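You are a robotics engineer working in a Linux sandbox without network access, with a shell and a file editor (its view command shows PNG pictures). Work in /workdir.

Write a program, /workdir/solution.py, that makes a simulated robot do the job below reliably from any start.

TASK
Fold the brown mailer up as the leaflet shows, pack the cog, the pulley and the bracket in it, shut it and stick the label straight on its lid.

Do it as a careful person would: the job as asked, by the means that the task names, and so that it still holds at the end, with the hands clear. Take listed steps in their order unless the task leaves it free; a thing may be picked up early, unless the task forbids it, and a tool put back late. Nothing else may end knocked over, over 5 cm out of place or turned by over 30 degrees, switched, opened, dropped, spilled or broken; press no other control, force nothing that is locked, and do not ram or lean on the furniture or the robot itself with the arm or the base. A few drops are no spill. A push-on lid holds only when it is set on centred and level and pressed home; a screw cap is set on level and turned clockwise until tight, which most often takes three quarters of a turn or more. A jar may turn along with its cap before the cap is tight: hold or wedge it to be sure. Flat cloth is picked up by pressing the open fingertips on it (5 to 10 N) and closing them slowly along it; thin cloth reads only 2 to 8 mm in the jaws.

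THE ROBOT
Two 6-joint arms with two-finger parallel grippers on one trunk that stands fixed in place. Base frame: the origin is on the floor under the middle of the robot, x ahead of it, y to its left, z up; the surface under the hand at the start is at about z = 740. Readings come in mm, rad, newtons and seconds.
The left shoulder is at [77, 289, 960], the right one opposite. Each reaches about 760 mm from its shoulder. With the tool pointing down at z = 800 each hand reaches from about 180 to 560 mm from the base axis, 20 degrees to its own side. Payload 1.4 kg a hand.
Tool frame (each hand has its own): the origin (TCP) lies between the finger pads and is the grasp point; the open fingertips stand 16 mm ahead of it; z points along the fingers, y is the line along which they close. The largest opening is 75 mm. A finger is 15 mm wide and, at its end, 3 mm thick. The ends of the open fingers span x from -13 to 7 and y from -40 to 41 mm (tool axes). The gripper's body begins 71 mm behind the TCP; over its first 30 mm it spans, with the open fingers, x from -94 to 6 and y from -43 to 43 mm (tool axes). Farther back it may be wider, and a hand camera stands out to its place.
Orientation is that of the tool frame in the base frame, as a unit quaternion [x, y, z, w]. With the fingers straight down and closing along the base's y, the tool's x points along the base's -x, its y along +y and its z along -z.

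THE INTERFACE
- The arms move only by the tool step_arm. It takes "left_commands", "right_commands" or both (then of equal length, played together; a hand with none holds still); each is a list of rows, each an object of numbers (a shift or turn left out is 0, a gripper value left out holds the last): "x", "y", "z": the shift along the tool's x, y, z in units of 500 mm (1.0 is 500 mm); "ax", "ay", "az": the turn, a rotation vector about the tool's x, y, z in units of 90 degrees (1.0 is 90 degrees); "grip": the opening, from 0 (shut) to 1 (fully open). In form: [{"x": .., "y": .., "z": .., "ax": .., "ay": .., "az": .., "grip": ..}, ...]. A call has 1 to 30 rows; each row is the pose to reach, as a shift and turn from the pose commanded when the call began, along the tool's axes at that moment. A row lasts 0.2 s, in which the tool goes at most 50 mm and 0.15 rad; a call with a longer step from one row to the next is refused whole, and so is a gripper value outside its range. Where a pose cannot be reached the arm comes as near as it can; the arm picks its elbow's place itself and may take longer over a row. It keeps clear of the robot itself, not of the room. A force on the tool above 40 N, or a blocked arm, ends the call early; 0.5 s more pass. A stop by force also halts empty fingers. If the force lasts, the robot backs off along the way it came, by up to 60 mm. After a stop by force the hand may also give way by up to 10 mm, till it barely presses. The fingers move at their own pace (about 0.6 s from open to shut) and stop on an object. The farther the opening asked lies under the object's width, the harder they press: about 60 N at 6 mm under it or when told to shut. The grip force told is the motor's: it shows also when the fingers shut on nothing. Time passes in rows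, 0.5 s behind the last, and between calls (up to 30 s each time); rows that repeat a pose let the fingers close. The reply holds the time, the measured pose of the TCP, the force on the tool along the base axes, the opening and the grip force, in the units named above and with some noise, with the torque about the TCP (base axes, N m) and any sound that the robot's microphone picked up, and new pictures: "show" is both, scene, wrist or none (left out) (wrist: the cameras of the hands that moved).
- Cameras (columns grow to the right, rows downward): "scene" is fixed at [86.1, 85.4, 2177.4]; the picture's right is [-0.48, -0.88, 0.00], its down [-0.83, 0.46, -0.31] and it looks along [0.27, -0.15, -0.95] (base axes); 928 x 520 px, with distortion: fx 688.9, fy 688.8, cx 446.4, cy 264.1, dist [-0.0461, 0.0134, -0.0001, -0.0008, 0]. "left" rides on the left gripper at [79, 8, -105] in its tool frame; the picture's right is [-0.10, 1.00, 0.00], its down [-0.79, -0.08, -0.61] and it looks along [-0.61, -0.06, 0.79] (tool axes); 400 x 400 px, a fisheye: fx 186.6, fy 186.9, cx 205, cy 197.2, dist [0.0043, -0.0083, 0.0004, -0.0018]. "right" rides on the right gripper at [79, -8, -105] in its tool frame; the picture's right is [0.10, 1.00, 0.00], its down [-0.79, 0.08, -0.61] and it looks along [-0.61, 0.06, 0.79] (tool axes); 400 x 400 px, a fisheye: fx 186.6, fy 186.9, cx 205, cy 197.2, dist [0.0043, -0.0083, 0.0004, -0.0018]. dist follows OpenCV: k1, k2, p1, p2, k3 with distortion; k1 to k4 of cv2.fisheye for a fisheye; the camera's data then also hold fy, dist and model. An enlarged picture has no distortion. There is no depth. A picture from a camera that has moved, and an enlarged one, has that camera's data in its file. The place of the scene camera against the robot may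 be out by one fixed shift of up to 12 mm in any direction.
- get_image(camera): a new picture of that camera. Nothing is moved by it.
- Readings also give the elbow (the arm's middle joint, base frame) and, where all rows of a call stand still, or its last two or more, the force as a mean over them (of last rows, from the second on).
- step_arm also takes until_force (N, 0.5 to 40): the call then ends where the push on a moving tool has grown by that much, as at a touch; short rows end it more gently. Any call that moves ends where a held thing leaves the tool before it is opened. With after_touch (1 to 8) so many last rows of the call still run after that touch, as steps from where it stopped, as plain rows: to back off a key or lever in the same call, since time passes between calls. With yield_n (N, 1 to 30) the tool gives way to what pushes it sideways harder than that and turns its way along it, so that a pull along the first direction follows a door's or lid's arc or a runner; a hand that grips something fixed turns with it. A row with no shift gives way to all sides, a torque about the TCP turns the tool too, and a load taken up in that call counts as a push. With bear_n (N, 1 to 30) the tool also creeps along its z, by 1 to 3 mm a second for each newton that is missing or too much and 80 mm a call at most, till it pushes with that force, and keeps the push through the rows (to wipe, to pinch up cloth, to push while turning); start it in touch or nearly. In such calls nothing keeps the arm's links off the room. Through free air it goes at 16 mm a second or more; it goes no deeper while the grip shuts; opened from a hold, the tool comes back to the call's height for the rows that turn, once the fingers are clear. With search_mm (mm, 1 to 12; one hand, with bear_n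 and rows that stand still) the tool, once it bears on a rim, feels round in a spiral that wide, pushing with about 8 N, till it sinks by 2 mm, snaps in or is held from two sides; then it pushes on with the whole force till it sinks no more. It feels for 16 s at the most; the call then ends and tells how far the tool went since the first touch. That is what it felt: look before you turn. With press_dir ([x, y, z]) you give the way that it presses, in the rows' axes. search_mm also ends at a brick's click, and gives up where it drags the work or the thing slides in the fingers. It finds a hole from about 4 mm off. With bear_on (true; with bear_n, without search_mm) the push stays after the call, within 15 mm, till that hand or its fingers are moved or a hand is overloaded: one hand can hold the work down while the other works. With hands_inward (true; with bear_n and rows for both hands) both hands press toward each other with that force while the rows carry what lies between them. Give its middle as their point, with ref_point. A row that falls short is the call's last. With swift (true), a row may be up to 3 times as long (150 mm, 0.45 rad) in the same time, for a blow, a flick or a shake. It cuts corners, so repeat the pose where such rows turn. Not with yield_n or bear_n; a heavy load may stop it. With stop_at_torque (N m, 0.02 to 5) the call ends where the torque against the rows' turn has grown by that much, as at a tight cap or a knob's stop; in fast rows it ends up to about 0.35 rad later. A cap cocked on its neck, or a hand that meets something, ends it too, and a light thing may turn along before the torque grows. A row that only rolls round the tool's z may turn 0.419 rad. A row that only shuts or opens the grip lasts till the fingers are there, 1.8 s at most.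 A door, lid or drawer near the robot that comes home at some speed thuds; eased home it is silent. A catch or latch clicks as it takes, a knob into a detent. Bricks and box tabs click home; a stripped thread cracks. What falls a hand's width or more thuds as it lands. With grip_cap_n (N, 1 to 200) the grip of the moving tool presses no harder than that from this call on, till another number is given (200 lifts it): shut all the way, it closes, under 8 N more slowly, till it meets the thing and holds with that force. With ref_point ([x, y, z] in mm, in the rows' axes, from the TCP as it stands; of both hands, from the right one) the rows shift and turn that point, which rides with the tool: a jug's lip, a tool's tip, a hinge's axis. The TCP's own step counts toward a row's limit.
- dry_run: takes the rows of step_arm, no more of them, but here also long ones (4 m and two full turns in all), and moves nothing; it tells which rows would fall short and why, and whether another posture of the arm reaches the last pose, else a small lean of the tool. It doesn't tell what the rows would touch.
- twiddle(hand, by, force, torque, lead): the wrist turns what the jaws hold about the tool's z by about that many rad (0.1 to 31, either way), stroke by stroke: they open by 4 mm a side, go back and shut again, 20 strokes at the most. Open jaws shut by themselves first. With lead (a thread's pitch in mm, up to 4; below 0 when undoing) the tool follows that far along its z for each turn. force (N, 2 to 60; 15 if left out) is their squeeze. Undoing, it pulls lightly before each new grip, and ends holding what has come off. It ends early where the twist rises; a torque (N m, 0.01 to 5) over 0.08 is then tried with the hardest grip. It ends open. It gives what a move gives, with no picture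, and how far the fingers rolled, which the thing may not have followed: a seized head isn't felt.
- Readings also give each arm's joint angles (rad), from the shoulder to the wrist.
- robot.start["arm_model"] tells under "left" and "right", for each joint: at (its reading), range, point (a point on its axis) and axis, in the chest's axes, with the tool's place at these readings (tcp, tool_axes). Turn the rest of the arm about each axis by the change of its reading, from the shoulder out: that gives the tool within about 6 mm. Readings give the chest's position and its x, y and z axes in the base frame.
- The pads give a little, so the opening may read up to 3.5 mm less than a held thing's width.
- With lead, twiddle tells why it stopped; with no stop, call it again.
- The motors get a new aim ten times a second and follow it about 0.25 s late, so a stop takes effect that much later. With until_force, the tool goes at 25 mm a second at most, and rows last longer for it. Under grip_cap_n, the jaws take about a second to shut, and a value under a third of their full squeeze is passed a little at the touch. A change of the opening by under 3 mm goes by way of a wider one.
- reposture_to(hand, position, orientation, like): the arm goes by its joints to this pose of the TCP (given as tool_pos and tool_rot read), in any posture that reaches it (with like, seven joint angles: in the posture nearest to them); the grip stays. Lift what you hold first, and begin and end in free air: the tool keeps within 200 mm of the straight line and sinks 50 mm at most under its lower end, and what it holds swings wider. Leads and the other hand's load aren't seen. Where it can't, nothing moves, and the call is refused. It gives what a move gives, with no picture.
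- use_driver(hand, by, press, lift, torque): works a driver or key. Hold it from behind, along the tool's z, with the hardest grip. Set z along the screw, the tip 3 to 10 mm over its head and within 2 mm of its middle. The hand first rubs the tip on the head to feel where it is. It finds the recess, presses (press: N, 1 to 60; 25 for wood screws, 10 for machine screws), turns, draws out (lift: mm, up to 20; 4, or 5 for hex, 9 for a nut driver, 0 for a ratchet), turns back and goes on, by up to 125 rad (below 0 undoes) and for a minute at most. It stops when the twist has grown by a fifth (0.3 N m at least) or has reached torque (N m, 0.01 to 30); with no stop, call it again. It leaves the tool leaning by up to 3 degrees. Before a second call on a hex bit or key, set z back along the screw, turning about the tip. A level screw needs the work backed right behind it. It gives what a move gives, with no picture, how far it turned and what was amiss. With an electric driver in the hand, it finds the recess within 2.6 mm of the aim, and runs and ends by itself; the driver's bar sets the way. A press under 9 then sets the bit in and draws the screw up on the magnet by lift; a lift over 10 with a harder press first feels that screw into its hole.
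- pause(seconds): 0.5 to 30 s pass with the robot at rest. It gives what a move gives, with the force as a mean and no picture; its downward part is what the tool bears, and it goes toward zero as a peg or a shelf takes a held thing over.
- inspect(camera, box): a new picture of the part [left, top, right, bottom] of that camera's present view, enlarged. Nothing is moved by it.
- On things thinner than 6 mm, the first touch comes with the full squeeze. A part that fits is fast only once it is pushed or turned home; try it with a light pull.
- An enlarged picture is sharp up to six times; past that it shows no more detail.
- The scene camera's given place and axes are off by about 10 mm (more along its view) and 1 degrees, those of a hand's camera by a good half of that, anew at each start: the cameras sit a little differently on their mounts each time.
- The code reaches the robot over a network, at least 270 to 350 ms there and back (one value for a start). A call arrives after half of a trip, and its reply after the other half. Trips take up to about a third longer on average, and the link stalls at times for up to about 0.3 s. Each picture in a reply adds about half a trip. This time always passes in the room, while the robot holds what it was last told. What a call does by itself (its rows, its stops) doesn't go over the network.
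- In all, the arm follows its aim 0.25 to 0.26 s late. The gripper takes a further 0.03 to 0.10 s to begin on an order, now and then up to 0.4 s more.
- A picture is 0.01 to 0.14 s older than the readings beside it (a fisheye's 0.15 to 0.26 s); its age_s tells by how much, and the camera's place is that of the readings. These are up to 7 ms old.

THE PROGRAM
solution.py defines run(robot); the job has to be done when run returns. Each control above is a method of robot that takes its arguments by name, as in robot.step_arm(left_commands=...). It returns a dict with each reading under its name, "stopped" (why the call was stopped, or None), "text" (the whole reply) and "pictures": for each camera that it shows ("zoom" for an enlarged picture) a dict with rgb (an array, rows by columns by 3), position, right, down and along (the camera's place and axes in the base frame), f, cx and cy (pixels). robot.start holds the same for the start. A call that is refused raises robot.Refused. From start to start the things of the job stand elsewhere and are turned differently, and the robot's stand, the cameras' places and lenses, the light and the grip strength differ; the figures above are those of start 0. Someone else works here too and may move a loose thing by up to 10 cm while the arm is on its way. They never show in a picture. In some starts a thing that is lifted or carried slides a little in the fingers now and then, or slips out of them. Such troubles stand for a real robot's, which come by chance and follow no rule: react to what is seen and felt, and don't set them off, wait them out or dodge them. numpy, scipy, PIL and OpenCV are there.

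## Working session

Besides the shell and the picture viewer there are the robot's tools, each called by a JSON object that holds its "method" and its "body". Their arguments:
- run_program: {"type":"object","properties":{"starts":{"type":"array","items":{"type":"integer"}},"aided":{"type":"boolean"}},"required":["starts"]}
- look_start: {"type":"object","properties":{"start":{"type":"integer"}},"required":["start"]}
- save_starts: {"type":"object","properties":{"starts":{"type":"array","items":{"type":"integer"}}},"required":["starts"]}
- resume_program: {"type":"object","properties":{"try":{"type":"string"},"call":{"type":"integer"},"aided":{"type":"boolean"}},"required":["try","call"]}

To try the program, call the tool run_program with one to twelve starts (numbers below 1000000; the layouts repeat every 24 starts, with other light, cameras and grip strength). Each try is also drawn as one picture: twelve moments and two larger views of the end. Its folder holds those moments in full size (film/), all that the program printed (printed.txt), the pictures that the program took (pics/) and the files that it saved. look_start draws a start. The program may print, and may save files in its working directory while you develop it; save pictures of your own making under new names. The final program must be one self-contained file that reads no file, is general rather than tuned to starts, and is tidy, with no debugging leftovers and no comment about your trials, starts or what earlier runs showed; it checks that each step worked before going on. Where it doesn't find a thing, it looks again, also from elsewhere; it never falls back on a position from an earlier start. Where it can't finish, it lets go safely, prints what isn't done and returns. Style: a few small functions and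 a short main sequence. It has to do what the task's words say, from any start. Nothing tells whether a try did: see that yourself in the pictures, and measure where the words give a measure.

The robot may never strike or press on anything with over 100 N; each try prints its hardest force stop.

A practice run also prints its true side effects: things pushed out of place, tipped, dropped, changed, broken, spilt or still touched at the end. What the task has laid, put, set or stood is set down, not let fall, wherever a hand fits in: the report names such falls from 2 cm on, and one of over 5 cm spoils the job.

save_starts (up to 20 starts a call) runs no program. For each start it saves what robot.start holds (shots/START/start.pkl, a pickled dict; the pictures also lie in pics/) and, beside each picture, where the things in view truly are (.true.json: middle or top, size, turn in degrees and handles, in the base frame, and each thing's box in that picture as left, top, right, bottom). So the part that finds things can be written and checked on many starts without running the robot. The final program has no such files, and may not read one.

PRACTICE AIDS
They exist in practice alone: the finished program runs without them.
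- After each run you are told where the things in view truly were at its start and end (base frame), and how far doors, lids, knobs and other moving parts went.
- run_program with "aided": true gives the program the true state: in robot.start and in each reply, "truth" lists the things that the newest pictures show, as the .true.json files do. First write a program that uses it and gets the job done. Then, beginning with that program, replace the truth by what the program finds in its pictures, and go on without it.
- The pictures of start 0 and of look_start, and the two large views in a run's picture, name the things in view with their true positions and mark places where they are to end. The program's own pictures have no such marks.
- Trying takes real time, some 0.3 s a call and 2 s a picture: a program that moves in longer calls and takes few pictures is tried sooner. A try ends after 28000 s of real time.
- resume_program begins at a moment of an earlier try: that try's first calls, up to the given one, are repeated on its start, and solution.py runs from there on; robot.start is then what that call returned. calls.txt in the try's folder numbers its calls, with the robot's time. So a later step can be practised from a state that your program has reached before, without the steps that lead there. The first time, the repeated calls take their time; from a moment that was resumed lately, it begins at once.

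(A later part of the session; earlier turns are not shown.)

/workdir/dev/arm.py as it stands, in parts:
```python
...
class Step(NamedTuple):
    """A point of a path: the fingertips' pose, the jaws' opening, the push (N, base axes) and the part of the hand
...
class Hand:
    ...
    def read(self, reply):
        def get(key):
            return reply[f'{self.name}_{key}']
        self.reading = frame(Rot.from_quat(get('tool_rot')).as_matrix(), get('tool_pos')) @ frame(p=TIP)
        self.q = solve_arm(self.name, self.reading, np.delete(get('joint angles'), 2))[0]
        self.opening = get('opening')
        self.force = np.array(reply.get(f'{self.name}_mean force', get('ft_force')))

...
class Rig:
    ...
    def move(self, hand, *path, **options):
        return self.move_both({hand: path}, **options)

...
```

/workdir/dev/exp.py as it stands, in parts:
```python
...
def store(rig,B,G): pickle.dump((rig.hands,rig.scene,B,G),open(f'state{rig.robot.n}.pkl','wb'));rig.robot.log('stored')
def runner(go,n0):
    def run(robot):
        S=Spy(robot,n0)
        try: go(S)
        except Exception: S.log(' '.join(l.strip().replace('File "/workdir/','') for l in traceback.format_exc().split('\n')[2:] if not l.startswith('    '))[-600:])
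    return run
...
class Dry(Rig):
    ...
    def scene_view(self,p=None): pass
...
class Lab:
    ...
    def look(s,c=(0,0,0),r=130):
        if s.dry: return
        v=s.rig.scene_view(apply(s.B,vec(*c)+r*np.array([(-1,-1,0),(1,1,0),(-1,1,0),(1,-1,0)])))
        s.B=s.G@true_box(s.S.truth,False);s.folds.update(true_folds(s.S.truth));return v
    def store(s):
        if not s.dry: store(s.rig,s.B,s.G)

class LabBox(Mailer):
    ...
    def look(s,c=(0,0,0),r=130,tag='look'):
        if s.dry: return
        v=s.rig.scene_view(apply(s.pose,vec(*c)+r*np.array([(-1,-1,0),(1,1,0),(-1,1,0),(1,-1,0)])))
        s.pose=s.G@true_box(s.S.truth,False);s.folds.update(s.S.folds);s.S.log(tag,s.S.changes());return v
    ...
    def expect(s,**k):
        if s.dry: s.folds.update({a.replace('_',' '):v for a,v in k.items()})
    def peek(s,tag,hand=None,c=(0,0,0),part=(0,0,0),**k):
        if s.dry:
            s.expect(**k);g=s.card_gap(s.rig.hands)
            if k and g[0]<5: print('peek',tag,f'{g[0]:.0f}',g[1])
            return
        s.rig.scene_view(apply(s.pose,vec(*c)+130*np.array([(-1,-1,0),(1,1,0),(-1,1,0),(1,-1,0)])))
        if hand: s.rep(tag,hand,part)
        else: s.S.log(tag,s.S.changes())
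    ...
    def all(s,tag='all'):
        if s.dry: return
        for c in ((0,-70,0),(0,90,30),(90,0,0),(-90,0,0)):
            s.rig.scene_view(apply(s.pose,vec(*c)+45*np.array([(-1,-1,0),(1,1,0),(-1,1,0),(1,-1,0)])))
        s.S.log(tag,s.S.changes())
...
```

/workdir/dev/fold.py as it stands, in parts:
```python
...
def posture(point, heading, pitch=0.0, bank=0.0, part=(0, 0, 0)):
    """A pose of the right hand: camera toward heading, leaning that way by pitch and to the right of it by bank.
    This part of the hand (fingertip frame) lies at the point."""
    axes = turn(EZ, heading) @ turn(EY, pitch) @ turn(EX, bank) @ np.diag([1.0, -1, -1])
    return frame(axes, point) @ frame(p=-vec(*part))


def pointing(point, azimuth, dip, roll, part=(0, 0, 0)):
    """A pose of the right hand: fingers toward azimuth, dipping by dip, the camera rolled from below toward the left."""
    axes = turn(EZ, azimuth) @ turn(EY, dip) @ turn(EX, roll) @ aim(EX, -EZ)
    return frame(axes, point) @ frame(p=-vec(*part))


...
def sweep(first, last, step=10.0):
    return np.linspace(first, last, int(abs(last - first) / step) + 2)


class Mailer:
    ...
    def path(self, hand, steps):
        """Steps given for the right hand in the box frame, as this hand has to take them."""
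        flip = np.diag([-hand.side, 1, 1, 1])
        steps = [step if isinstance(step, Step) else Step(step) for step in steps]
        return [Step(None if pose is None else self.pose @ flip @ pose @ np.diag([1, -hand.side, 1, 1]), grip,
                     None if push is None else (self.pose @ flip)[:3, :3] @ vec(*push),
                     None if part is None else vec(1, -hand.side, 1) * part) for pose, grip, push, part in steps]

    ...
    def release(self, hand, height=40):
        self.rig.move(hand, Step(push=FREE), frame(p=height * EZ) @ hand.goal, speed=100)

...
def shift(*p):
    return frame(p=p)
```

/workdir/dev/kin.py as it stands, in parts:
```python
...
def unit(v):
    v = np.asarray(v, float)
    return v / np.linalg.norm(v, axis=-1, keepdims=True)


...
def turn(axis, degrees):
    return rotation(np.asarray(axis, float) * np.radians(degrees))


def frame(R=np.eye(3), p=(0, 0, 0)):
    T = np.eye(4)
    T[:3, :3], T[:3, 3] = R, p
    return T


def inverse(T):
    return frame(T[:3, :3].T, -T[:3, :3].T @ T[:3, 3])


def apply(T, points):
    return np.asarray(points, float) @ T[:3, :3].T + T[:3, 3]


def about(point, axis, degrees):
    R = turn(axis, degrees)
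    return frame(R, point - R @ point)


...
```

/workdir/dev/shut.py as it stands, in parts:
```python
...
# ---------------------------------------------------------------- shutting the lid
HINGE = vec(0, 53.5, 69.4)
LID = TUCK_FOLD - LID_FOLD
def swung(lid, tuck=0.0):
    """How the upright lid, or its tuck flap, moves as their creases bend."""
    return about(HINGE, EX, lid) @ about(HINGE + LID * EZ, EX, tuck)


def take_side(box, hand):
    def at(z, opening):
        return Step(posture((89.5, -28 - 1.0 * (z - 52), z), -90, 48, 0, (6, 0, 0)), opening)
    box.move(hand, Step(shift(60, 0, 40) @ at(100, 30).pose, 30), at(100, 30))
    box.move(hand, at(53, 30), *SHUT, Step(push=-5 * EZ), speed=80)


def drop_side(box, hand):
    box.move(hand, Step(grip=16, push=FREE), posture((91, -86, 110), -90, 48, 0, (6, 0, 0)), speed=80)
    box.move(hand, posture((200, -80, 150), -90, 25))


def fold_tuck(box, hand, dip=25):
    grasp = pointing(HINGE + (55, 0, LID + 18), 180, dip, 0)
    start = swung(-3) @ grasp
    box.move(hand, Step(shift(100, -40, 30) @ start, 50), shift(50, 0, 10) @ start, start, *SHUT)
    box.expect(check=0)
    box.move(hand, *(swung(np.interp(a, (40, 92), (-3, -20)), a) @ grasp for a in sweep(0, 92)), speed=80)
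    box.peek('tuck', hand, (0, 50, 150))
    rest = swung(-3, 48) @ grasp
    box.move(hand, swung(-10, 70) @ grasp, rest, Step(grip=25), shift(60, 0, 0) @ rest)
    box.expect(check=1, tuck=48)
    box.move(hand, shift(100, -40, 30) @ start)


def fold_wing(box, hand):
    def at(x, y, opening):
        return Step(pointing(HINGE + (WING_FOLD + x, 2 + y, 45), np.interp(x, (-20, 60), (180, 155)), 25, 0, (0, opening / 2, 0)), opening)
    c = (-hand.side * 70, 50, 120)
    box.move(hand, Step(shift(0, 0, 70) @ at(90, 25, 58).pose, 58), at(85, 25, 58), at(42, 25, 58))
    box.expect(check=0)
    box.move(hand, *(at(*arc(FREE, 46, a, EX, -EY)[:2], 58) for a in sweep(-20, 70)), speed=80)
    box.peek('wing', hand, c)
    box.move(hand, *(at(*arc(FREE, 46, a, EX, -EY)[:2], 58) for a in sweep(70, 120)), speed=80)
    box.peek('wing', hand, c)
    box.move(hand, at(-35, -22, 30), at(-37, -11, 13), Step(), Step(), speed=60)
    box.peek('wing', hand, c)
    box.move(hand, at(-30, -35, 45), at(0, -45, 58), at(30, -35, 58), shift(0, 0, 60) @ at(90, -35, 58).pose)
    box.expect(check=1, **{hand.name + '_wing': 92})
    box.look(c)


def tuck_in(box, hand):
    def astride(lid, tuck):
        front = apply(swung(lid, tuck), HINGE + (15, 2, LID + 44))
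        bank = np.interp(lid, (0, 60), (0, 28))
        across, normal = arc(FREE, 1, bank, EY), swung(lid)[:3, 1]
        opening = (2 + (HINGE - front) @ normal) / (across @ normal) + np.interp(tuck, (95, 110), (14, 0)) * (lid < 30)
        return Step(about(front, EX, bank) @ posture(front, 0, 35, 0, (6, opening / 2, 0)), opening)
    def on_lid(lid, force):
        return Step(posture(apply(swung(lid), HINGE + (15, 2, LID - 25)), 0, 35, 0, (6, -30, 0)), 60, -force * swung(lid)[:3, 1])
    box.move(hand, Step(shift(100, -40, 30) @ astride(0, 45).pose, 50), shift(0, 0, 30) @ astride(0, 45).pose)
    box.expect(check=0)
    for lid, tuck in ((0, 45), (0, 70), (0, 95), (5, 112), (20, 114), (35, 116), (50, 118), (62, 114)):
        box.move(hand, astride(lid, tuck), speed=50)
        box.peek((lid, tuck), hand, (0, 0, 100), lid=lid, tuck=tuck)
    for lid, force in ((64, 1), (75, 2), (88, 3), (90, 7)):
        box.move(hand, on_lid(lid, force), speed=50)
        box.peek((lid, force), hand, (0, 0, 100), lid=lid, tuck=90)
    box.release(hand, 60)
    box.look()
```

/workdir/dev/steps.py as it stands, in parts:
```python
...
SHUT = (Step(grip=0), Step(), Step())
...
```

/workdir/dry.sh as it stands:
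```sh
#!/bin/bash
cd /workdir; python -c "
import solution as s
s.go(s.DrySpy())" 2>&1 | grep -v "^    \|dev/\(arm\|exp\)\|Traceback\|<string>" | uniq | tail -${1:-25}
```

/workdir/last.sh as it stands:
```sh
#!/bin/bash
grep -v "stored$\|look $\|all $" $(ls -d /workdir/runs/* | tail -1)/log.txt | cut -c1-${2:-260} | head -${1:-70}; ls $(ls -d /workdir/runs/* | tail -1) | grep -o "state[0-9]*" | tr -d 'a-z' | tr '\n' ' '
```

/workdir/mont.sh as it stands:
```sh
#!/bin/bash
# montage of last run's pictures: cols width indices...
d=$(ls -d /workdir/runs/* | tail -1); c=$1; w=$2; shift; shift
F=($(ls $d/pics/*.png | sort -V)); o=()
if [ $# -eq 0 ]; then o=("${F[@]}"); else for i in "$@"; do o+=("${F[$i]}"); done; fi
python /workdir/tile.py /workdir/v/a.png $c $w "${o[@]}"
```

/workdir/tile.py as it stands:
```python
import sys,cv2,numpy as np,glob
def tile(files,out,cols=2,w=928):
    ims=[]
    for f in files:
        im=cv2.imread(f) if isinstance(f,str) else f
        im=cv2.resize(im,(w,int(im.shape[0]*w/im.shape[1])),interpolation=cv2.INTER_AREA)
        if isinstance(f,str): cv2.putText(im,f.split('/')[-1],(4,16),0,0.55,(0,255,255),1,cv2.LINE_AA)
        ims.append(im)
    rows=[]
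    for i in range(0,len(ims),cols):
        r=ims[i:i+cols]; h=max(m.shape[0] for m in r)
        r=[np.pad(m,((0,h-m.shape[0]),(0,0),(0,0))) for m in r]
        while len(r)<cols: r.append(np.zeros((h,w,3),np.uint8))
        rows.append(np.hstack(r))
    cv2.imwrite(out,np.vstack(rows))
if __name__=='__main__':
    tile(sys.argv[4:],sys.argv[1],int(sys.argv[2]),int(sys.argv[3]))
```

```bash
cd /workdir; ./mont.sh 3 520 -13 -11 -10 -8 -6 -1; grep "truly, parts\|tuck" runs/065*/full.txt | tail -22 | cut -c1-150 | uniq
```

```text
box[430, 4, 741] -88 t0 back=87 LBE=89 LI=92 LO=90 LT=87 LW=90 lid=2 RT=84 RW=88 tuck=40
box[417, 3, 741] -88 t0 back=88 LBE=89 LI=92 LO=90 LT=87 LW=90 lid=6 RT=84 RW=88 tuck=45
box[417, 3, 741] -88 t0 back=88 front=89 LI=92 LO=90 LT=87 LW=90 lid=6 RT=84 RW=88 tuck=45
box[417, 3, 741] -88 t0 back=90 front=89 LI=93 LO=90 LT=87 LW=90 lid=9 RT=84 RW=88 tuck=54
box[417, 2, 741] -89 t0 back=91 front=89 LI=93 LO=90 LT=86 LW=90 lid=10 RT=84 RW=88 tuck=67
box[417, 2, 741] -89 t0 back=91 front=89 LI=93 LO=90 LT=86 LW=90 lid=11 RT=84 RW=88 tuck=77
box[390, 4, 741] -92 t0 back=91 front=89 LI=93 LO=90 LT=86 LW=90 lid=6 RT=84 RW=88 tuck=65
box[388, 4, 742] -92 t0 back=91 front=89 LI=93 LO=90 LT=86 LW=90 lid=5 RT=84 RW=88 tuck=67
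box[390, 2, 742] -90 t0 back=91 front=89 LI=93 LO=90 LT=86 LW=90 lid=4 RT=84 RW=88 tuck=81
box[392, 1, 743] -90 t2 back=91 front=89 LI=93 LO=90 LT=86 LW=90 lid=6 RT=84 RW=88 tuck=91
box[392, 1, 746] -89 t5 back=91 front=89 LI=93 LO=90 LT=86 LW=90 lid=11 RT=84 RW=88 tuck=91
box[392, 1, 747] -89 t6 back=91 front=89 LI=93 LO=90 LT=86 LW=90 lid=12 RT=84 RW=88 tuck=91
box[359, 13, 742] -86 t0 back=91 front=89 LI=93 LO=90 LT=86 LW=90 lid=1 RT=84 RW=88 tuck=52
box[359, 13, 741] -86 t0 back=91 front=89 LI=93 LO=90 LT=86 LW=90 lid=2 RT=84 RW=88 tuck=52
```

View /workdir/v/a.png

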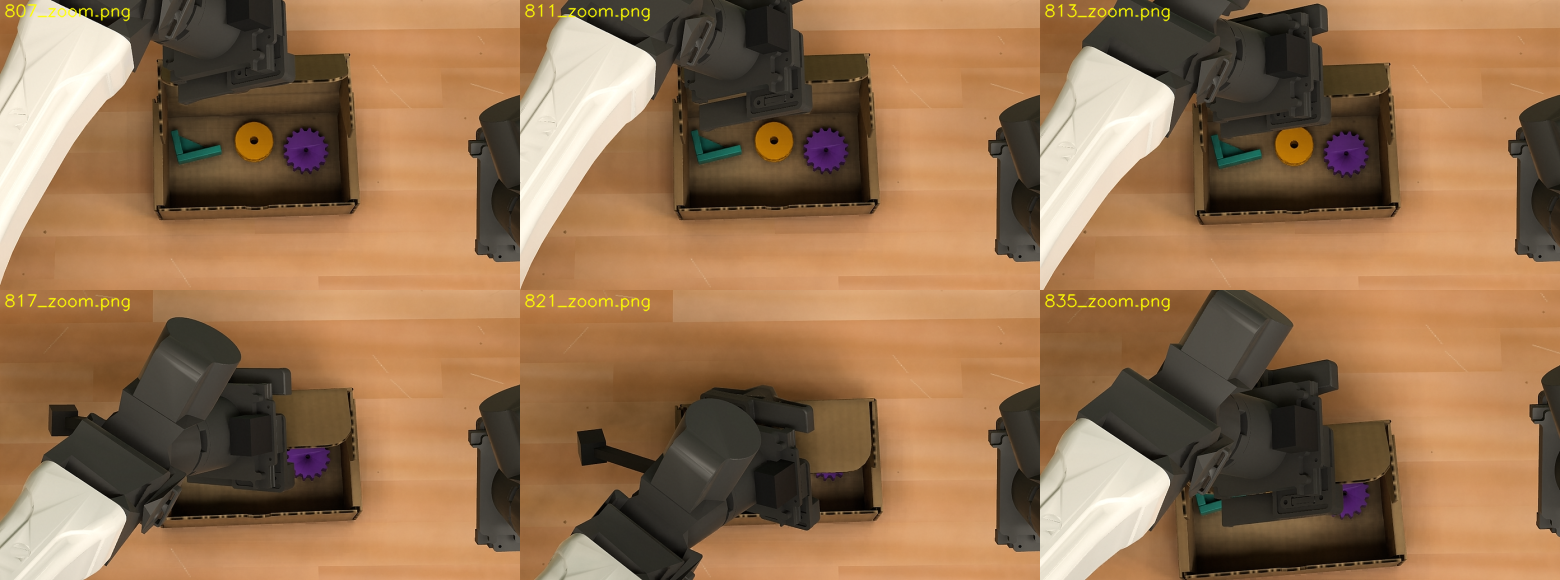

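```bash
cd /workdir; python - <<'E'
s=open('dev/shut.py').read()
s=s.replace("HINGE + (15, 2, LID + 44))","HINGE + (15, 2, LID + np.interp(tuck, (45, 85), (28, 44))))")
s=s.replace("HINGE = vec(0, 53.5, 69.4)","HINGE = vec(0, 54.5, 69.4)")
s=s.replace("def fold_tuck",'''def steady(box, hand):
    """Bear on the top of a side wall from outside, clear of the lid's way."""
    pose = about(vec(87, 5, 71), EY, 45) @ posture((87, 5, 71), -90, 10, 0, (6, -4.5, 0))
    box.move(hand, Step(shift(70, -30, 50) @ pose, 9), shift(20, 0, 5) @ pose)
    box.move(hand, shift(0, 0, 3) @ pose, Step(), Step(), Step(pose, None, -9 * EZ), speed=40)


def fold_tuck''')
open('dev/shut.py','w').write(s)
E
cat > solution.py <<'E'
import sys; sys.path.insert(0,'/workdir/dev')
from exp import *
def go(S):
    m=LabBox(S,'/workdir/runs/065_start14/state735.pkl');L,R=m.rig.hands
    steady(m,R);m.look();print(apply(inverse(m.pose)@R.goal,[(6,-4.5,0),(6,4.5,0)]));m.peek('steady',R,part=(6,-4.5,0))
    tuck_in(m,L);m.store()
run=runner(go,735)
E
./dry.sh
```

```text
[[87.01  4.99 71.  ]
 [80.64  4.99 77.36]]
```

```bash
cd /workdir; sed -i 's/(6, -4.5, 0)/(6, 4.5, 0)/;s/(87, 5, 71)/(88, 5, 71)/g' dev/shut.py; sed -i 's/print(apply(inverse(m.pose)@R.goal,\[(6,-4.5,0),(6,4.5,0)\]));//;s/-4.5/4.5/' solution.py; ./dry.sh
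```

```text
(no output)
```

{"method": "resume_program", "body": {"try": "065_start14", "call": 735, "aided": true}}

```text
start 14: the program ran to its end; ended at 1099 s after 31 calls; force stops 0; side effects: post box right roll is still touched; picture: runs/066_start14/film.png
truly, at the start (base frame, mm): brown mailer middle [342.0, 29.0, 741.0], turned -108.0 degrees; cog middle [511.0, 156.0, 748.0], turned -55.0 degrees; brown mailer inside top [346.0, 28.0, 743.0], turned -108.0 degrees; pulley middle [432.0, 298.0, 748.0], turned 138.0 degrees; bracket middle [541.0, 264.0, 748.0], turned -125.0 degrees; label middle [510.0, -414.0, 815.0], turned -96.0 degrees; brown mailer right outer wall middle [302.0, -92.0, 741.0], turned to -0.0 degrees (shut 90.0, open 0.0); brown mailer right wall top middle [290.0, -127.0, 741.0], turned to -0.0 degrees (shut 90.0, open 0.0); brown mailer right inner wall middle [279.0, -162.0, 741.0], turned to -0.0 degrees (shut 90.0, open 0.0); brown mailer right back ear middle [387.0, -104.0, 741.0], turned to 0.0 degrees (shut 90.0, open 0.0); brown mailer right front ear middle [227.0, -51.0, 741.0], turned to -0.0 degrees (shut 90.0, open 0.0); brown mailer back wall middle [424.0, 2.0, 741.0], turned to -0.0 degrees (shut 90.0, open 0.0); brown mailer right lid wing middle [469.0, -126.0, 741.0], turned to 0.0 degrees (shut 90.0, open 0.0); brown mailer front wall middle [262.0, 56.0, 741.0], turned to 0.0 degrees (shut 90.0, open 0.0); brown mailer lid middle [503.0, -24.0, 741.0], turned to -0.0 degrees (shut 90.0, open 0.0); brown mailer left back ear middle [458.0, 110.0, 741.0], turned to 0.0 degrees (shut 90.0, open 0.0)
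truly, at the end (base frame, mm): brown mailer middle [435.0, 4.0, 741.0], turned -89.0 degrees; cog middle [445.0, -46.0, 751.0], turned 4.0 degrees; brown mailer inside top [439.0, 4.0, 743.0], turned -89.0 degrees; pulley middle [456.0, 4.0, 751.0], turned 138.0 degrees; bracket middle [456.0, 61.0, 751.0], turned -77.0 degrees; label middle [510.0, -414.0, 815.0], turned -96.0 degrees; brown mailer right wall top middle [436.0, -85.0, 810.0], turned to 84.3 degrees (shut 90.0, open 0.0); brown mailer right lid wing middle [432.0, -78.0, 819.0], turned to 89.0 degrees (shut 90.0, open 0.0); brown mailer tuck flap middle [374.0, 3.0, 869.0], turned to 36.2 degrees (shut 90.0, open 0.0); brown mailer right outer wall middle [436.0, -89.0, 776.0], turned to 90.3 degrees (shut 90.0, open 0.0); brown mailer right inner wall middle [436.0, -82.0, 777.0], turned to 95.1 degrees (shut 90.0, open 0.0); brown mailer right front ear middle [407.0, -86.0, 774.0], turned to 89.9 degrees (shut 90.0, open 0.0); brown mailer lid middle [445.0, 4.0, 839.0], turned to 52.1 degrees (shut 90.0, open 0.0); brown mailer left lid wing middle [429.0, 86.0, 819.0], turned to 90.2 degrees (shut 90.0, open 0.0); brown mailer front wall middle [382.0, 3.0, 775.0], turned to 88.9 degrees (shut 90.0, open 0.0); brown mailer left wall top middle [433.0, 94.0, 810.0], turned to 86.3 degrees (shut 90.0, open 0.0)
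truly, parts that move: brown mailer right outer wall turns from 90 (shut) to 0 (open) degrees: -0 at the start, -0 to 90.3 on the way, 90.3 at the end; brown mailer right wall top turns from 90 (shut) to 0 (open) degrees: -0 at the start, -0 to 87.1 on the way, 84.3 at the end; brown mailer right inner wall turns from 90 (shut) to 0 (open) degrees: -0 at the start, -0 to 95.2 on the way, 95.1 at the end; brown mailer right back ear turns from 90 (shut) to 0 (open) degrees: 0 at the start, 0 to 0 on the way, 0 at the end; brown mailer right front ear turns from 90 (shut) to 0 (open) degrees: -0 at the start, -0 to 89.9 on the way, 89.9 at the end; brown mailer back wall turns from 90 (shut) to 0 (open) degrees: -0 at the start, -0 to 91.1 on the way, 91.1 at the end; brown mailer right lid wing turns from 90 (shut) to 0 (open) degrees: 0 at the start, -1 to 163.3 on the way, 89 at the end; brown mailer front wall turns from 90 (shut) to 0 (open) degrees: 0 at the start, 0 to 88.9 on the way, 88.9 at the end
```

```bash
cd /workdir; ./last.sh 60 200
```

```text
#739 steady 88 5 71 | 90 3 67 | F 0.6 0.3 8.8 | 
#742 (0, 45) 10 53 194 | 7 55 197 | F -1.4 5.5 2.1 | lid=2 tuck=45
#744 (0, 70) 10 45 188 | 9 51 192 | F -1.4 3.7 1.7 | back=89 lid=6
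#746 (0, 95) 10 40 171 | 7 50 179 | F -0.3 4.3 1.7 | back=91 lid=11 tuck=47
#748 (5, 112) 10 27 155 | 4 43 173 | F 0.4 2.1 2.4 | lid=15
#750 (20, 114) 10 8 141 | 4 22 164 | F 0.1 4.6 4.5 | lid=29 tuck=44
#752 (35, 116) 10 -5 123 | 4 -9 136 | F -0.0 1.0 4.2 | lid=54
#754 (50, 118) 10 -13 103 | 5 -22 106 | F 1.3 -1.9 2.5 | RW=89 lid=75
#756 (62, 114) 10 -17 88 | 4 -25 90 | F 1.1 -0.8 6.1 | lid=86 tuck=35
#758 (64, 1) 10 -42 107 | 13 -45 104 | F 0.5 -1.9 0.2 | lid=65 tuck=38
#760 (75, 2) 10 -47 94 | 11 -50 90 | F 0.3 -1.3 2.1 | lid=75 tuck=40
#762 (88, 3) 10 -50 77 | 12 -52 76 | F 0.5 0.3 6.3 | lid=86 tuck=38
#764 (90, 7) 10 -50 75 | 13 -52 75 | F 1.0 -0.2 9.1 | tuck=33
#766 look lid=52 tuck=36
766 
```

```bash
cd /workdir; python - <<'E'
s=open('dev/shut.py').read()
a=s.index('def fold_tuck');b=s.index('def fold_wing')
s=s[:a]+'''def fold_tuck(box, hand):
    spot = HINGE + (48, 1.4, LID + 42)
    def at(a, opening=None, push=0.0):
        lid = np.interp(a, (30, 88, 150), (-2, -16, -4))
        pose = swung(lid, a) @ about(spot, EX, np.interp(a, (88, 150), (0, -95))) @ pointing(spot, 180, 22, 0, (6, -(opening or 2) / 2, 0))
        return Step(pose, opening, push * unit((HINGE - apply(swung(lid, a), spot)) * (0, 1, 1)))
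    start = at(0).pose
    box.move(hand, Step(shift(100, -40, 0) @ start @ frame(turn(EX, 15)), 50), shift(50, 0, 10) @ start, start, *SHUT)
    box.expect(check=0)
    box.move(hand, *map(at, sweep(0, 88)), speed=80)
    box.peek('tuck', hand, (0, 50, 150))
    for a0, a1 in ((95, 120), (120, 150)):
        box.move(hand, *(at(a, np.interp(a, (88, 130), (4, 30)), np.interp(a, (88, 150), (3, 5))) for a in sweep(a0, a1)), speed=60)
        box.peek('tuck', hand, (0, 50, 150))
    box.move(hand, *(at(a, 40) for a in sweep(140, 80, 20)), shift(70, 0, 5) @ at(80, 40).pose)
    box.expect(check=1, tuck=80)
    box.move(hand, shift(100, -40, 0) @ start @ frame(turn(EX, 15)))


'''+s[b:]
s=s.replace("np.interp(tuck, (45, 85), (28, 44))","np.interp(tuck, (65, 110), (50, 43))")
s=s.replace("astride(0, 45)","astride(0, 65)").replace("((0, 45), (0, 70), (0, 95)","((0, 65), (0, 95)").replace("astride(0, 65).pose, 50)","astride(0, 65).pose, 62)")
open('dev/shut.py','w').write(s)
E
cat > solution.py <<'E'
import sys; sys.path.insert(0,'/workdir/dev')
from exp import *
def go(S):
    m=LabBox(S,'/workdir/runs/065_start14/state696.pkl');L,R=m.rig.hands
    take_side(m,L);m.look();fold_tuck(m,R);m.look((0,50,150));m.store()
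    fold_wing(m,R);m.store()
    drop_side(m,L);take_side(m,R);m.look()
    fold_wing(m,L);drop_side(m,R);m.look();m.all();m.store()
    steady(m,R);m.look();m.peek('steady',R,part=(6,4.5,0));m.store()
    tuck_in(m,L);m.store()
run=runner(go,696)
E
./dry.sh
```

```text
(no output)
```

{"method": "resume_program", "body": {"try": "065_start14", "call": 696, "aided": true}}

```text
start 14: the program ran to its end; ended at 1108 s after 74 calls; force stops 0; side effects: post box lid is still touched; post box flap is still touched; picture: runs/067_start14/film.png
truly, at the start (base frame, mm): brown mailer middle [342.0, 29.0, 741.0], turned -108.0 degrees; cog middle [511.0, 156.0, 748.0], turned -55.0 degrees; brown mailer inside top [346.0, 28.0, 743.0], turned -108.0 degrees; pulley middle [432.0, 298.0, 748.0], turned 138.0 degrees; bracket middle [541.0, 264.0, 748.0], turned -125.0 degrees; label middle [510.0, -414.0, 815.0], turned -96.0 degrees; brown mailer right outer wall middle [302.0, -92.0, 741.0], turned to -0.0 degrees (shut 90.0, open 0.0); brown mailer right wall top middle [290.0, -127.0, 741.0], turned to -0.0 degrees (shut 90.0, open 0.0); brown mailer right inner wall middle [279.0, -162.0, 741.0], turned to -0.0 degrees (shut 90.0, open 0.0); brown mailer right back ear middle [387.0, -104.0, 741.0], turned to 0.0 degrees (shut 90.0, open 0.0); brown mailer right front ear middle [227.0, -51.0, 741.0], turned to -0.0 degrees (shut 90.0, open 0.0); brown mailer back wall middle [424.0, 2.0, 741.0], turned to -0.0 degrees (shut 90.0, open 0.0); brown mailer right lid wing middle [469.0, -126.0, 741.0], turned to 0.0 degrees (shut 90.0, open 0.0); brown mailer front wall middle [262.0, 56.0, 741.0], turned to 0.0 degrees (shut 90.0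, open 0.0); brown mailer lid middle [503.0, -24.0, 741.0], turned to -0.0 degrees (shut 90.0, open 0.0); brown mailer left back ear middle [458.0, 110.0, 741.0], turned to 0.0 degrees (shut 90.0, open 0.0)
truly, at the end (base frame, mm): brown mailer middle [349.0, 24.0, 752.0], turned -88.0 degrees; cog middle [370.0, -30.0, 758.0], turned 8.0 degrees; brown mailer inside top [353.0, 24.0, 752.0], turned -88.0 degrees; pulley middle [373.0, 24.0, 757.0], turned 138.0 degrees; bracket middle [374.0, 83.0, 757.0], turned -76.0 degrees; label middle [510.0, -414.0, 815.0], turned -96.0 degrees; brown mailer tuck flap middle [382.0, 24.0, 915.0], turned to 82.7 degrees (shut 90.0, open 0.0); brown mailer lid middle [411.0, 25.0, 860.0], turned to 7.3 degrees (shut 90.0, open 0.0); brown mailer left lid wing middle [384.0, 107.0, 861.0], turned to 89.9 degrees (shut 90.0, open 0.0); brown mailer right outer wall middle [357.0, -69.0, 785.0], turned to 89.6 degrees (shut 90.0, open 0.0); brown mailer right lid wing middle [389.0, -58.0, 860.0], turned to 87.4 degrees (shut 90.0, open 0.0); brown mailer right inner wall middle [357.0, -62.0, 786.0], turned to 94.8 degrees (shut 90.0, open 0.0); brown mailer right wall top middle [362.0, -66.0, 819.0], turned to 84.6 degrees (shut 90.0, open 0.0); brown mailer right front ear middle [327.0, -67.0, 789.0], turned to 89.4 degrees (shut 90.0, open 0.0); brown mailer back wall middle [405.0, 26.0, 777.0], turned to 90.7 degrees (shut 90.0, open 0.0); brown mailer left wall top middle [358.0, 114.0, 819.0], turned to 86.1 degrees (shut 90.0, open 0.0)
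truly, parts that move: brown mailer right outer wall turns from 90 (shut) to 0 (open) degrees: -0 at the start, -0 to 90.3 on the way, 89.6 at the end; brown mailer right wall top turns from 90 (shut) to 0 (open) degrees: -0 at the start, -0 to 87.1 on the way, 84.6 at the end; brown mailer right inner wall turns from 90 (shut) to 0 (open) degrees: -0 at the start, -0 to 94.8 on the way, 94.8 at the end; brown mailer right back ear turns from 90 (shut) to 0 (open) degrees: 0 at the start, 0 to 89.5 on the way, 89.5 at the end; brown mailer right front ear turns from 90 (shut) to 0 (open) degrees: -0 at the start, -0 to 89.7 on the way, 89.4 at the end; brown mailer back wall turns from 90 (shut) to 0 (open) degrees: -0 at the start, -0 to 91.1 on the way, 90.7 at the end; brown mailer right lid wing turns from 90 (shut) to 0 (open) degrees: 0 at the start, -1 to 161.9 on the way, 87.4 at the end; brown mailer front wall turns from 90 (shut) to 0 (open) degrees: 0 at the start, 0 to 88.8 on the way, 88.7 at the end
```

```bash
cd /workdir; ./last.sh 60 200
```

```text
#699 look LI=91
#702 tuck 46 37 180 | 44 33 181 | F 1.0 -1.2 1.9 | X=434 lid=-4 tuck=82
#704 tuck 46 21 147 | 45 28 162 | F 0.6 -0.0 5.2 | lid=3
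#706 tuck 46 23 127 | 53 19 104 | F -0.3 -0.5 0.1 | lid=-1
#709 look back=83 tuck=62
#712 wing 104 42 114 | 114 55 115 | F 3.2 2.2 1.3 | RW=39
#714 wing 59 46 114 | 67 49 112 | F 1.3 -0.7 1.7 | RW=124 lid=2
#716 wing 45 52 114 | 50 51 112 | F 2.0 -2.0 0.1 | RW=162 Z=2 tuck=61
#718 look RW=88 Z=0 back=87 lid=0
#723 look LT=88 RI=94 Y=6
#726 wing 104 42 114 | 114 54 116 | F 2.6 -0.9 1.4 | LW=41 Z=2
#728 wing 59 46 114 | 66 49 112 | F 1.1 -3.0 1.2 | LW=122 lid=2
#730 wing 45 52 114 | 49 53 113 | F 1.9 -2.0 0.2 | LW=166 lid=-0
#732 look LW=90
#735 look RT=85 Y=3 Z=0
#743 steady 88 5 71 | 89 5 67 | F 0.7 -1.0 9.7 | 
#746 (0, 65) 10 40 196 | 9 39 198 | F 0.2 0.5 0.2 | tuck=67
#748 (0, 95) 10 40 171 | 9 39 174 | F -0.1 2.2 1.0 | tuck=91
#750 (5, 112) 10 28 155 | 9 34 170 | F 0.8 1.7 3.7 | lid=2 tuck=98
#752 (20, 114) 10 9 142 | 8 26 165 | F 1.6 2.1 4.9 | lid=7 tuck=103
#754 (35, 116) 10 -5 124 | 6 24 160 | F 2.4 -0.3 6.5 | tuck=112
#756 (50, 118) 10 -13 104 | -1 16 146 | F 0.7 -0.6 3.1 | LT=86 back=90 lid=11 tuck=128
#758 (62, 114) 10 -18 88 | -2 -3 110 | F 2.6 -0.5 3.2 | lid=27 tuck=123
#760 (64, 1) 10 -42 107 | 3 -3 123 | F -0.8 4.0 0.9 | X=426 Y=5 lid=10 tuck=79 yaw=-87
#762 (75, 2) 10 -47 94 | 2 -2 116 | F 0.6 3.3 7.1 | tuck=85
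#764 (88, 3) 10 -50 77 | 2 -2 109 | F 1.1 1.7 7.4 | tuck=90
#766 (90, 7) 10 -50 75 | 3 -1 100 | F 2.6 2.8 8.4 | lid=11 tuck=97
#767 STOP row 6 (left hand): the held thing left the tool
#770 look X=349 Y=24 Z=11 lid=7 tilt=10 tuck=83
709 718 739 743 770 
```

```bash
cd /workdir; python - <<'E'
s=open('dev/shut.py').read()
s=s.replace("(48, 1.4, LID + 42)","(46, 1.4, LID + 34)").replace("(30, 88, 150), (-2, -16, -4)","(30, 88, 150), (-2, -18, -14)")
s=s.replace("((95, 120), (120, 150))","((95, 115), (115, 130))").replace("np.interp(a, (88, 150), (3, 5))","np.interp(a, (88, 130), (5, 7))").replace("sweep(140, 80, 20)","sweep(120, 80, 20)")
s=s.replace("at(-37, -11, 13)","at(-39, -6, 7)")
open('dev/shut.py','w').write(s)
s=open('dev/exp.py').read()
s=s.replace("        s.rig.scene_view(apply(s.pose,vec(*c)+130*np","        s.rig.scene_view(apply(s.pose,vec(*c)+(60 if c[2]>140 else 130)*np")
open('dev/exp.py','w').write(s)
E
./dry.sh
```

```text
(no output)
```

{"method": "resume_program", "body": {"try": "065_start14", "call": 696, "aided": true}}

```text
start 14: the program ran to its end; ended at 1105 s after 74 calls; force stops 0; side effects: post box lid is still touched; post box right roll is still touched; post box flap is still touched; picture: runs/068_start14/film.png
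truly, at the start (base frame, mm): brown mailer middle [342.0, 29.0, 741.0], turned -108.0 degrees; cog middle [511.0, 156.0, 748.0], turned -55.0 degrees; brown mailer inside top [346.0, 28.0, 743.0], turned -108.0 degrees; pulley middle [432.0, 298.0, 748.0], turned 138.0 degrees; bracket middle [541.0, 264.0, 748.0], turned -125.0 degrees; label middle [510.0, -414.0, 815.0], turned -96.0 degrees; brown mailer right outer wall middle [302.0, -92.0, 741.0], turned to -0.0 degrees (shut 90.0, open 0.0); brown mailer right wall top middle [290.0, -127.0, 741.0], turned to -0.0 degrees (shut 90.0, open 0.0); brown mailer right inner wall middle [279.0, -162.0, 741.0], turned to -0.0 degrees (shut 90.0, open 0.0); brown mailer right back ear middle [387.0, -104.0, 741.0], turned to 0.0 degrees (shut 90.0, open 0.0); brown mailer right front ear middle [227.0, -51.0, 741.0], turned to -0.0 degrees (shut 90.0, open 0.0); brown mailer back wall middle [424.0, 2.0, 741.0], turned to -0.0 degrees (shut 90.0, open 0.0); brown mailer right lid wing middle [469.0, -126.0, 741.0], turned to 0.0 degrees (shut 90.0, open 0.0); brown mailer front wall middle [262.0, 56.0, 741.0], turned to 0.0 degrees (shut 90.0, open 0.0); brown mailer lid middle [503.0, -24.0, 741.0], turned to -0.0 degrees (shut 90.0, open 0.0); brown mailer left back ear middle [458.0, 110.0, 741.0], turned to 0.0 degrees (shut 90.0, open 0.0)
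truly, at the end (base frame, mm): brown mailer middle [393.0, 4.0, 742.0], turned -71.0 degrees; cog middle [420.0, -43.0, 751.0], turned 24.0 degrees; brown mailer inside top [397.0, 5.0, 743.0], turned -71.0 degrees; pulley middle [413.0, 11.0, 751.0], turned 157.0 degrees; bracket middle [396.0, 66.0, 751.0], turned -59.0 degrees; label middle [510.0, -414.0, 815.0], turned -96.0 degrees; brown mailer right wall top middle [423.0, -82.0, 810.0], turned to 85.3 degrees (shut 90.0, open 0.0); brown mailer right lid wing middle [432.0, -68.0, 851.0], turned to 93.2 degrees (shut 90.0, open 0.0); brown mailer tuck flap middle [397.0, 5.0, 928.0], turned to 31.0 degrees (shut 90.0, open 0.0); brown mailer right outer wall middle [424.0, -85.0, 776.0], turned to 89.6 degrees (shut 90.0, open 0.0); brown mailer right inner wall middle [421.0, -78.0, 777.0], turned to 94.1 degrees (shut 90.0, open 0.0); brown mailer lid middle [429.0, 16.0, 858.0], turned to 13.1 degrees (shut 90.0, open 0.0); brown mailer right front ear middle [395.0, -91.0, 775.0], turned to 89.4 degrees (shut 90.0, open 0.0); brown mailer left lid wing middle [380.0, 84.0, 851.0], turned to 94.0 degrees (shut 90.0, open 0.0); brown mailer left wall top middle [364.0, 89.0, 810.0], turned to 86.4 degrees (shut 90.0, open 0.0); brown mailer back wall middle [441.0, 20.0, 776.0], turned to 91.1 degrees (shut 90.0, open 0.0)
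truly, parts that move: brown mailer right outer wall turns from 90 (shut) to 0 (open) degrees: -0 at the start, -0 to 90.3 on the way, 89.6 at the end; brown mailer right wall top turns from 90 (shut) to 0 (open) degrees: -0 at the start, -0 to 87.1 on the way, 85.3 at the end; brown mailer right inner wall turns from 90 (shut) to 0 (open) degrees: -0 at the start, -0 to 94.1 on the way, 94.1 at the end; brown mailer right back ear turns from 90 (shut) to 0 (open) degrees: 0 at the start, 0 to 89.5 on the way, 89.4 at the end; brown mailer right front ear turns from 90 (shut) to 0 (open) degrees: -0 at the start, -0 to 89.5 on the way, 89.4 at the end; brown mailer back wall turns from 90 (shut) to 0 (open) degrees: -0 at the start, -0 to 91.1 on the way, 91.1 at the end; brown mailer right lid wing turns from 90 (shut) to 0 (open) degrees: 0 at the start, -1 to 172 on the way, 93.2 at the end; brown mailer front wall turns from 90 (shut) to 0 (open) degrees: 0 at the start, 0 to 88.8 on the way, 88.7 at the end
```

```bash
cd /workdir; ./last.sh 60 200
```

```text
#699 look LI=91
#702 tuck 44 48 178 | 43 45 179 | F 1.5 -2.7 0.7 | X=434 lid=-5 tuck=82
#704 tuck 44 38 156 | 43 43 166 | F -0.5 -0.4 5.7 | lid=3 tuck=70
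#706 tuck 44 35 145 | 44 45 161 | F -0.4 -0.7 7.4 | lid=1 tuck=68
#709 look back=84
#712 wing 104 42 114 | 114 52 114 | F 1.8 -1.6 0.6 | RW=46
#714 wing 59 46 114 | 65 47 112 | F 1.9 -3.3 1.4 | RW=124
#716 wing 43 54 114 | 50 54 112 | F 2.7 -2.9 0.9 | RW=172
#718 look RW=94 back=88
#723 look LT=88 RI=94 Y=5 tuck=38
#726 wing 104 42 114 | 112 52 115 | F 2.3 0.7 1.8 | LW=43 Z=2
#728 wing 59 46 114 | 67 48 112 | F 3.1 0.2 -0.1 | LW=122
#730 wing 43 54 114 | 47 54 114 | F 2.5 -2.0 0.7 | LI=92 LW=172 tuck=32
#732 look LW=94 Z=0 tuck=35
#735 look RT=85
#743 steady 89 5 71 | 90 4 67 | F 0.2 0.8 9.3 | 
#746 (0, 65) 10 40 196 | 9 39 195 | F -0.3 0.6 0.4 | 
#748 (0, 95) 10 40 171 | 9 38 171 | F -0.8 1.0 0.1 | 
#750 (5, 112) 10 28 155 | 10 33 159 | F -0.1 4.8 0.0 | lid=4
#752 (20, 114) 10 9 142 | 9 20 153 | F 0.6 1.2 3.2 | LT=87 back=90 lid=6 tuck=39
#754 (35, 116) 10 -5 124 | 9 14 147 | F -0.3 1.6 1.9 | lid=10 tuck=46
#756 (50, 118) 10 -13 104 | 4 5 127 | F 0.3 1.1 2.8 | lid=20 tuck=54
#758 (62, 114) 10 -18 88 | 1 2 116 | F 1.9 -0.7 5.8 | lid=24 tuck=62
#760 (64, 1) 10 -42 107 | 4 -10 122 | F 1.0 0.5 2.2 | X=431 lid=22 tuck=42 yaw=-86
#762 (75, 2) 10 -47 94 | 2 -11 120 | F 1.7 2.0 8.8 | tuck=44
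#764 (88, 3) 10 -50 77 | 2 -5 114 | F 2.3 2.0 10.3 | lid=17 tuck=60
#766 (90, 7) 10 -50 75 | 3 -2 106 | F 2.9 0.4 13.4 | lid=15 tuck=71
#767 STOP row 6 (left hand): the held thing left the tool
#770 look X=393 lid=13 tuck=31 yaw=-71
709 718 739 743 770 
```

```bash
cd /workdir; F=($(ls runs/067*/pics/*.png | sort -V)); python tile.py v/a.png 3 520 ${F[-9]} ${F[-8]} ${F[-7]} ${F[-6]} ${F[-5]} ${F[-2]}; grep "^box\|^[a-zA-Z]*=" runs/067*/full.txt | tail -22 | cut -c1-30 | uniq
```

```text
box[433, 4, 741] -89 t0 back=8
box[433, 4, 741] -89 t0 back=9
box[433, 4, 741] -89 t0 front=
box[426, 5, 741] -87 t0 back=9
box[425, 5, 741] -87 t0 back=9
box[352, 26, 750] -88 t9 back=
box[350, 24, 750] -88 t9 back=
box[349, 24, 752] -88 t10 back
```

View /workdir/v/a.png

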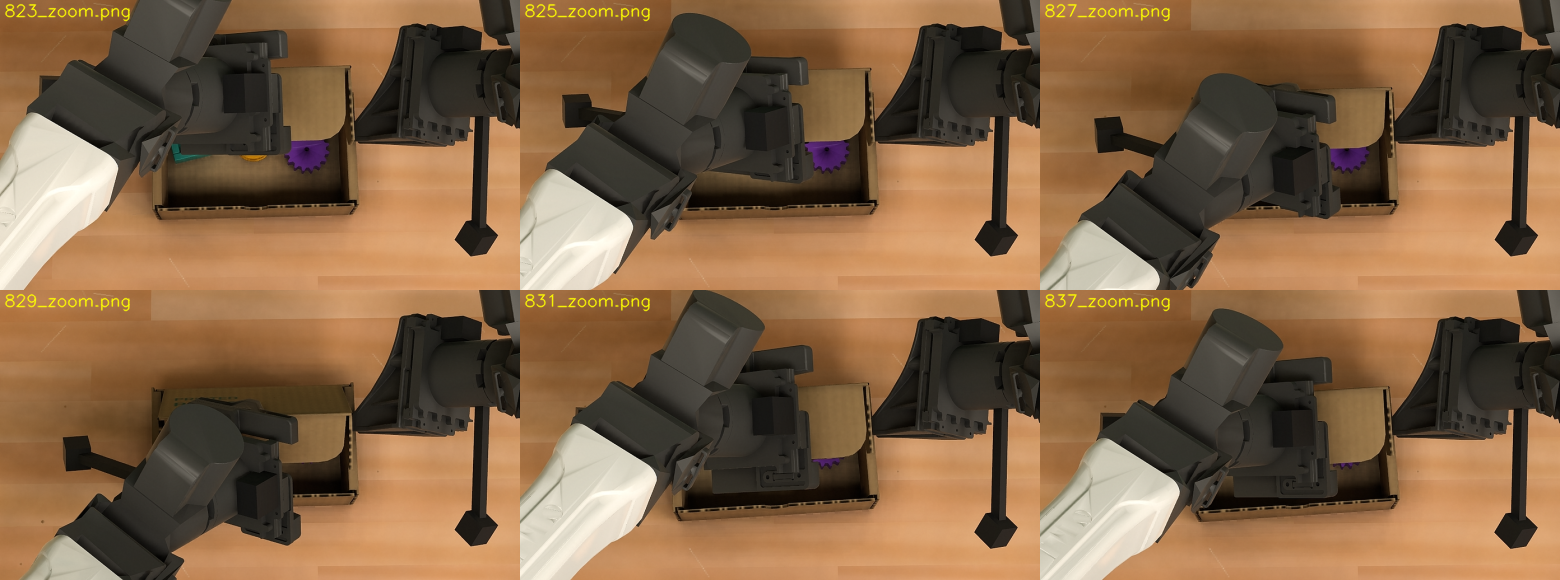

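```bash
cd /workdir; python - <<'E'
s=open('dev/shut.py').read()
s=s[:s.index('def tuck_in')]+'''def tuck_in(box, hand):
    def astride(lid, depth, opening, push=0.0, slack=0.0, pull=0.0):
        rear = apply(swung(lid), HINGE + (15, 1.4 + slack, LID - depth))
        pose = about(rear, EX, np.interp(lid, (0, 65), (0, 40))) @ posture(rear, 0, 30, 0, (6, -opening / 2, 0))
        return Step(pose, opening, swung(lid)[:3, :3] @ (0, 0.3 * push - pull, -push))
    def on_lid(lid, force):
        return Step(posture(apply(swung(lid), HINGE + (15, 2, LID - 25)), 0, 30, 0, (6, -30, 0)), 60, -force * swung(lid)[:3, 1])
    start = astride(0, -30, 58, slack=14)
    box.move(hand, Step(shift(100, -40, 20) @ start.pose, 58), shift(0, 0, 25) @ start.pose)
    box.expect(check=0)
    for a in ((0, -15, 60, 2, 12), (0, 5, 60, 4, 12), (0, 22, 54, 5, 8), (0, 34, 30, 2), (0, 34, 28), (20, 34, 28, 0, 0, 1), (45, 34, 28, 0, 0, 1.7), (66, 34, 28, 0, 0, 2.3)):
        box.move(hand, astride(*a), speed=50)
        box.peek(a, hand, (0, 0, 100), lid=a[0], tuck=110)
    for lid, force in ((68, 2.5), (78, 4), (88, 5), (90, 8)):
        box.move(hand, on_lid(lid, force), speed=50)
        box.peek((lid, force), hand, (0, 0, 100), lid=lid, tuck=90)
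    box.release(hand, 60)
    box.look()
'''
open('dev/shut.py','w').write(s)
E
cat > solution.py <<'E'
import sys; sys.path.insert(0,'/workdir/dev')
from exp import *
def go(S):
    m=LabBox(S,'/workdir/runs/067_start14/state743.pkl');L,R=m.rig.hands
    tuck_in(m,L);m.store()
run=runner(go,743)
E
./dry.sh
```

```text
tuck_in:76 ['margin 0.06']
```

{"method": "resume_program", "body": {"try": "067_start14", "call": 743, "aided": true}}

```text
start 14: the program ran to its end; ended at 1107 s after 27 calls; force stops 0; side effects: post box right roll is still touched; picture: runs/069_start14/film.png
truly, at the start (base frame, mm): brown mailer middle [342.0, 29.0, 741.0], turned -108.0 degrees; cog middle [511.0, 156.0, 748.0], turned -55.0 degrees; brown mailer inside top [346.0, 28.0, 743.0], turned -108.0 degrees; pulley middle [432.0, 298.0, 748.0], turned 138.0 degrees; bracket middle [541.0, 264.0, 748.0], turned -125.0 degrees; label middle [510.0, -414.0, 815.0], turned -96.0 degrees; brown mailer right outer wall middle [302.0, -92.0, 741.0], turned to -0.0 degrees (shut 90.0, open 0.0); brown mailer right wall top middle [290.0, -127.0, 741.0], turned to -0.0 degrees (shut 90.0, open 0.0); brown mailer right inner wall middle [279.0, -162.0, 741.0], turned to -0.0 degrees (shut 90.0, open 0.0); brown mailer right back ear middle [387.0, -104.0, 741.0], turned to 0.0 degrees (shut 90.0, open 0.0); brown mailer right front ear middle [227.0, -51.0, 741.0], turned to -0.0 degrees (shut 90.0, open 0.0); brown mailer back wall middle [424.0, 2.0, 741.0], turned to -0.0 degrees (shut 90.0, open 0.0); brown mailer right lid wing middle [469.0, -126.0, 741.0], turned to 0.0 degrees (shut 90.0, open 0.0); brown mailer front wall middle [262.0, 56.0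, 741.0], turned to 0.0 degrees (shut 90.0, open 0.0); brown mailer lid middle [503.0, -24.0, 741.0], turned to -0.0 degrees (shut 90.0, open 0.0); brown mailer left back ear middle [458.0, 110.0, 741.0], turned to 0.0 degrees (shut 90.0, open 0.0)
truly, at the end (base frame, mm): brown mailer middle [432.0, 4.0, 741.0], turned -88.0 degrees; cog middle [444.0, -48.0, 751.0], turned 6.0 degrees; brown mailer inside top [436.0, 4.0, 743.0], turned -88.0 degrees; pulley middle [453.0, 5.0, 751.0], turned 138.0 degrees; bracket middle [453.0, 63.0, 751.0], turned -76.0 degrees; label middle [510.0, -414.0, 815.0], turned -96.0 degrees; brown mailer right wall top middle [434.0, -86.0, 810.0], turned to 84.7 degrees (shut 90.0, open 0.0); brown mailer right lid wing middle [431.0, -79.0, 822.0], turned to 88.7 degrees (shut 90.0, open 0.0); brown mailer tuck flap middle [379.0, 2.0, 860.0], turned to 67.1 degrees (shut 90.0, open 0.0); brown mailer right outer wall middle [435.0, -89.0, 776.0], turned to 90.0 degrees (shut 90.0, open 0.0); brown mailer right inner wall middle [434.0, -82.0, 777.0], turned to 94.7 degrees (shut 90.0, open 0.0); brown mailer lid middle [444.0, 4.0, 842.0], turned to 48.8 degrees (shut 90.0, open 0.0); brown mailer left lid wing middle [426.0, 86.0, 822.0], turned to 90.1 degrees (shut 90.0, open 0.0); brown mailer left wall top middle [429.0, 94.0, 810.0], turned to 86.6 degrees (shut 90.0, open 0.0); brown mailer front wall middle [381.0, 2.0, 775.0], turned to 91.1 degrees (shut 90.0, open 0.0); brown mailer back wall middle [483.0, 5.0, 776.0], turned to 91.1 degrees (shut 90.0, open 0.0)
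truly, parts that move: brown mailer right outer wall turns from 90 (shut) to 0 (open) degrees: -0 at the start, -0 to 90.3 on the way, 90 at the end; brown mailer right wall top turns from 90 (shut) to 0 (open) degrees: -0 at the start, -0 to 87.1 on the way, 84.7 at the end; brown mailer right inner wall turns from 90 (shut) to 0 (open) degrees: -0 at the start, -0 to 94.7 on the way, 94.7 at the end; brown mailer right back ear turns from 90 (shut) to 0 (open) degrees: 0 at the start, 0 to 0 on the way, 0 at the end; brown mailer right front ear turns from 90 (shut) to 0 (open) degrees: -0 at the start, -0 to 89.6 on the way, 89.5 at the end; brown mailer back wall turns from 90 (shut) to 0 (open) degrees: -0 at the start, -0 to 91.1 on the way, 91.1 at the end; brown mailer right lid wing turns from 90 (shut) to 0 (open) degrees: 0 at the start, -1 to 161.9 on the way, 88.7 at the end; brown mailer front wall turns from 90 (shut) to 0 (open) degrees: 0 at the start, 0 to 91.1 on the way, 91.1 at the end
```

```bash
cd /workdir; ./last.sh 60 200
```

```text
#746 (0, -15, 60, 2, 12) 10 38 187 | 12 40 182 | F -0.3 0.9 -0.4 | tuck=81
#748 (0, 5, 60, 4, 12) 10 38 167 | 13 40 158 | F -1.3 1.3 1.7 | lid=2 tuck=108
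#750 (0, 22, 54, 5, 8) 10 37 150 | 13 40 141 | F -0.9 0.4 2.9 | tuck=128
#752 (0, 34, 30, 2) 10 41 138 | 13 43 138 | F -0.2 0.1 2.3 | lid=3 tuck=141
#754 (0, 34, 28) 10 42 138 | 13 43 140 | F 1.5 -1.9 2.0 | tuck=143
#756 (20, 34, 28, 0, 0, 1) 10 19 132 | 10 20 135 | F 1.3 0.9 0.9 | back=91 lid=12 tuck=142
#758 (45, 34, 28, 0, 0, 1.7) 10 -5 113 | 10 1 123 | F 1.3 2.0 5.5 | lid=29
#760 (66, 34, 28, 0, 0, 2.3) 10 -18 91 | 9 -13 98 | F 1.4 0.2 3.7 | RW=89 lid=52 tuck=143
#762 (68, 2.5) 10 -44 102 | 9 -33 104 | F 0.1 0.6 2.3 | lid=54 tuck=84
#764 (78, 4) 10 -48 90 | 10 -40 89 | F -0.9 1.7 2.7 | lid=71
#766 (88, 5) 10 -50 77 | 10 -43 78 | F 1.8 -1.6 5.8 | lid=82 tuck=67
#768 (90, 8) 10 -50 74 | 11 -43 74 | F -0.4 0.6 9.2 | front=91 lid=85 tuck=63
#770 look lid=49 tuck=67
770 
```

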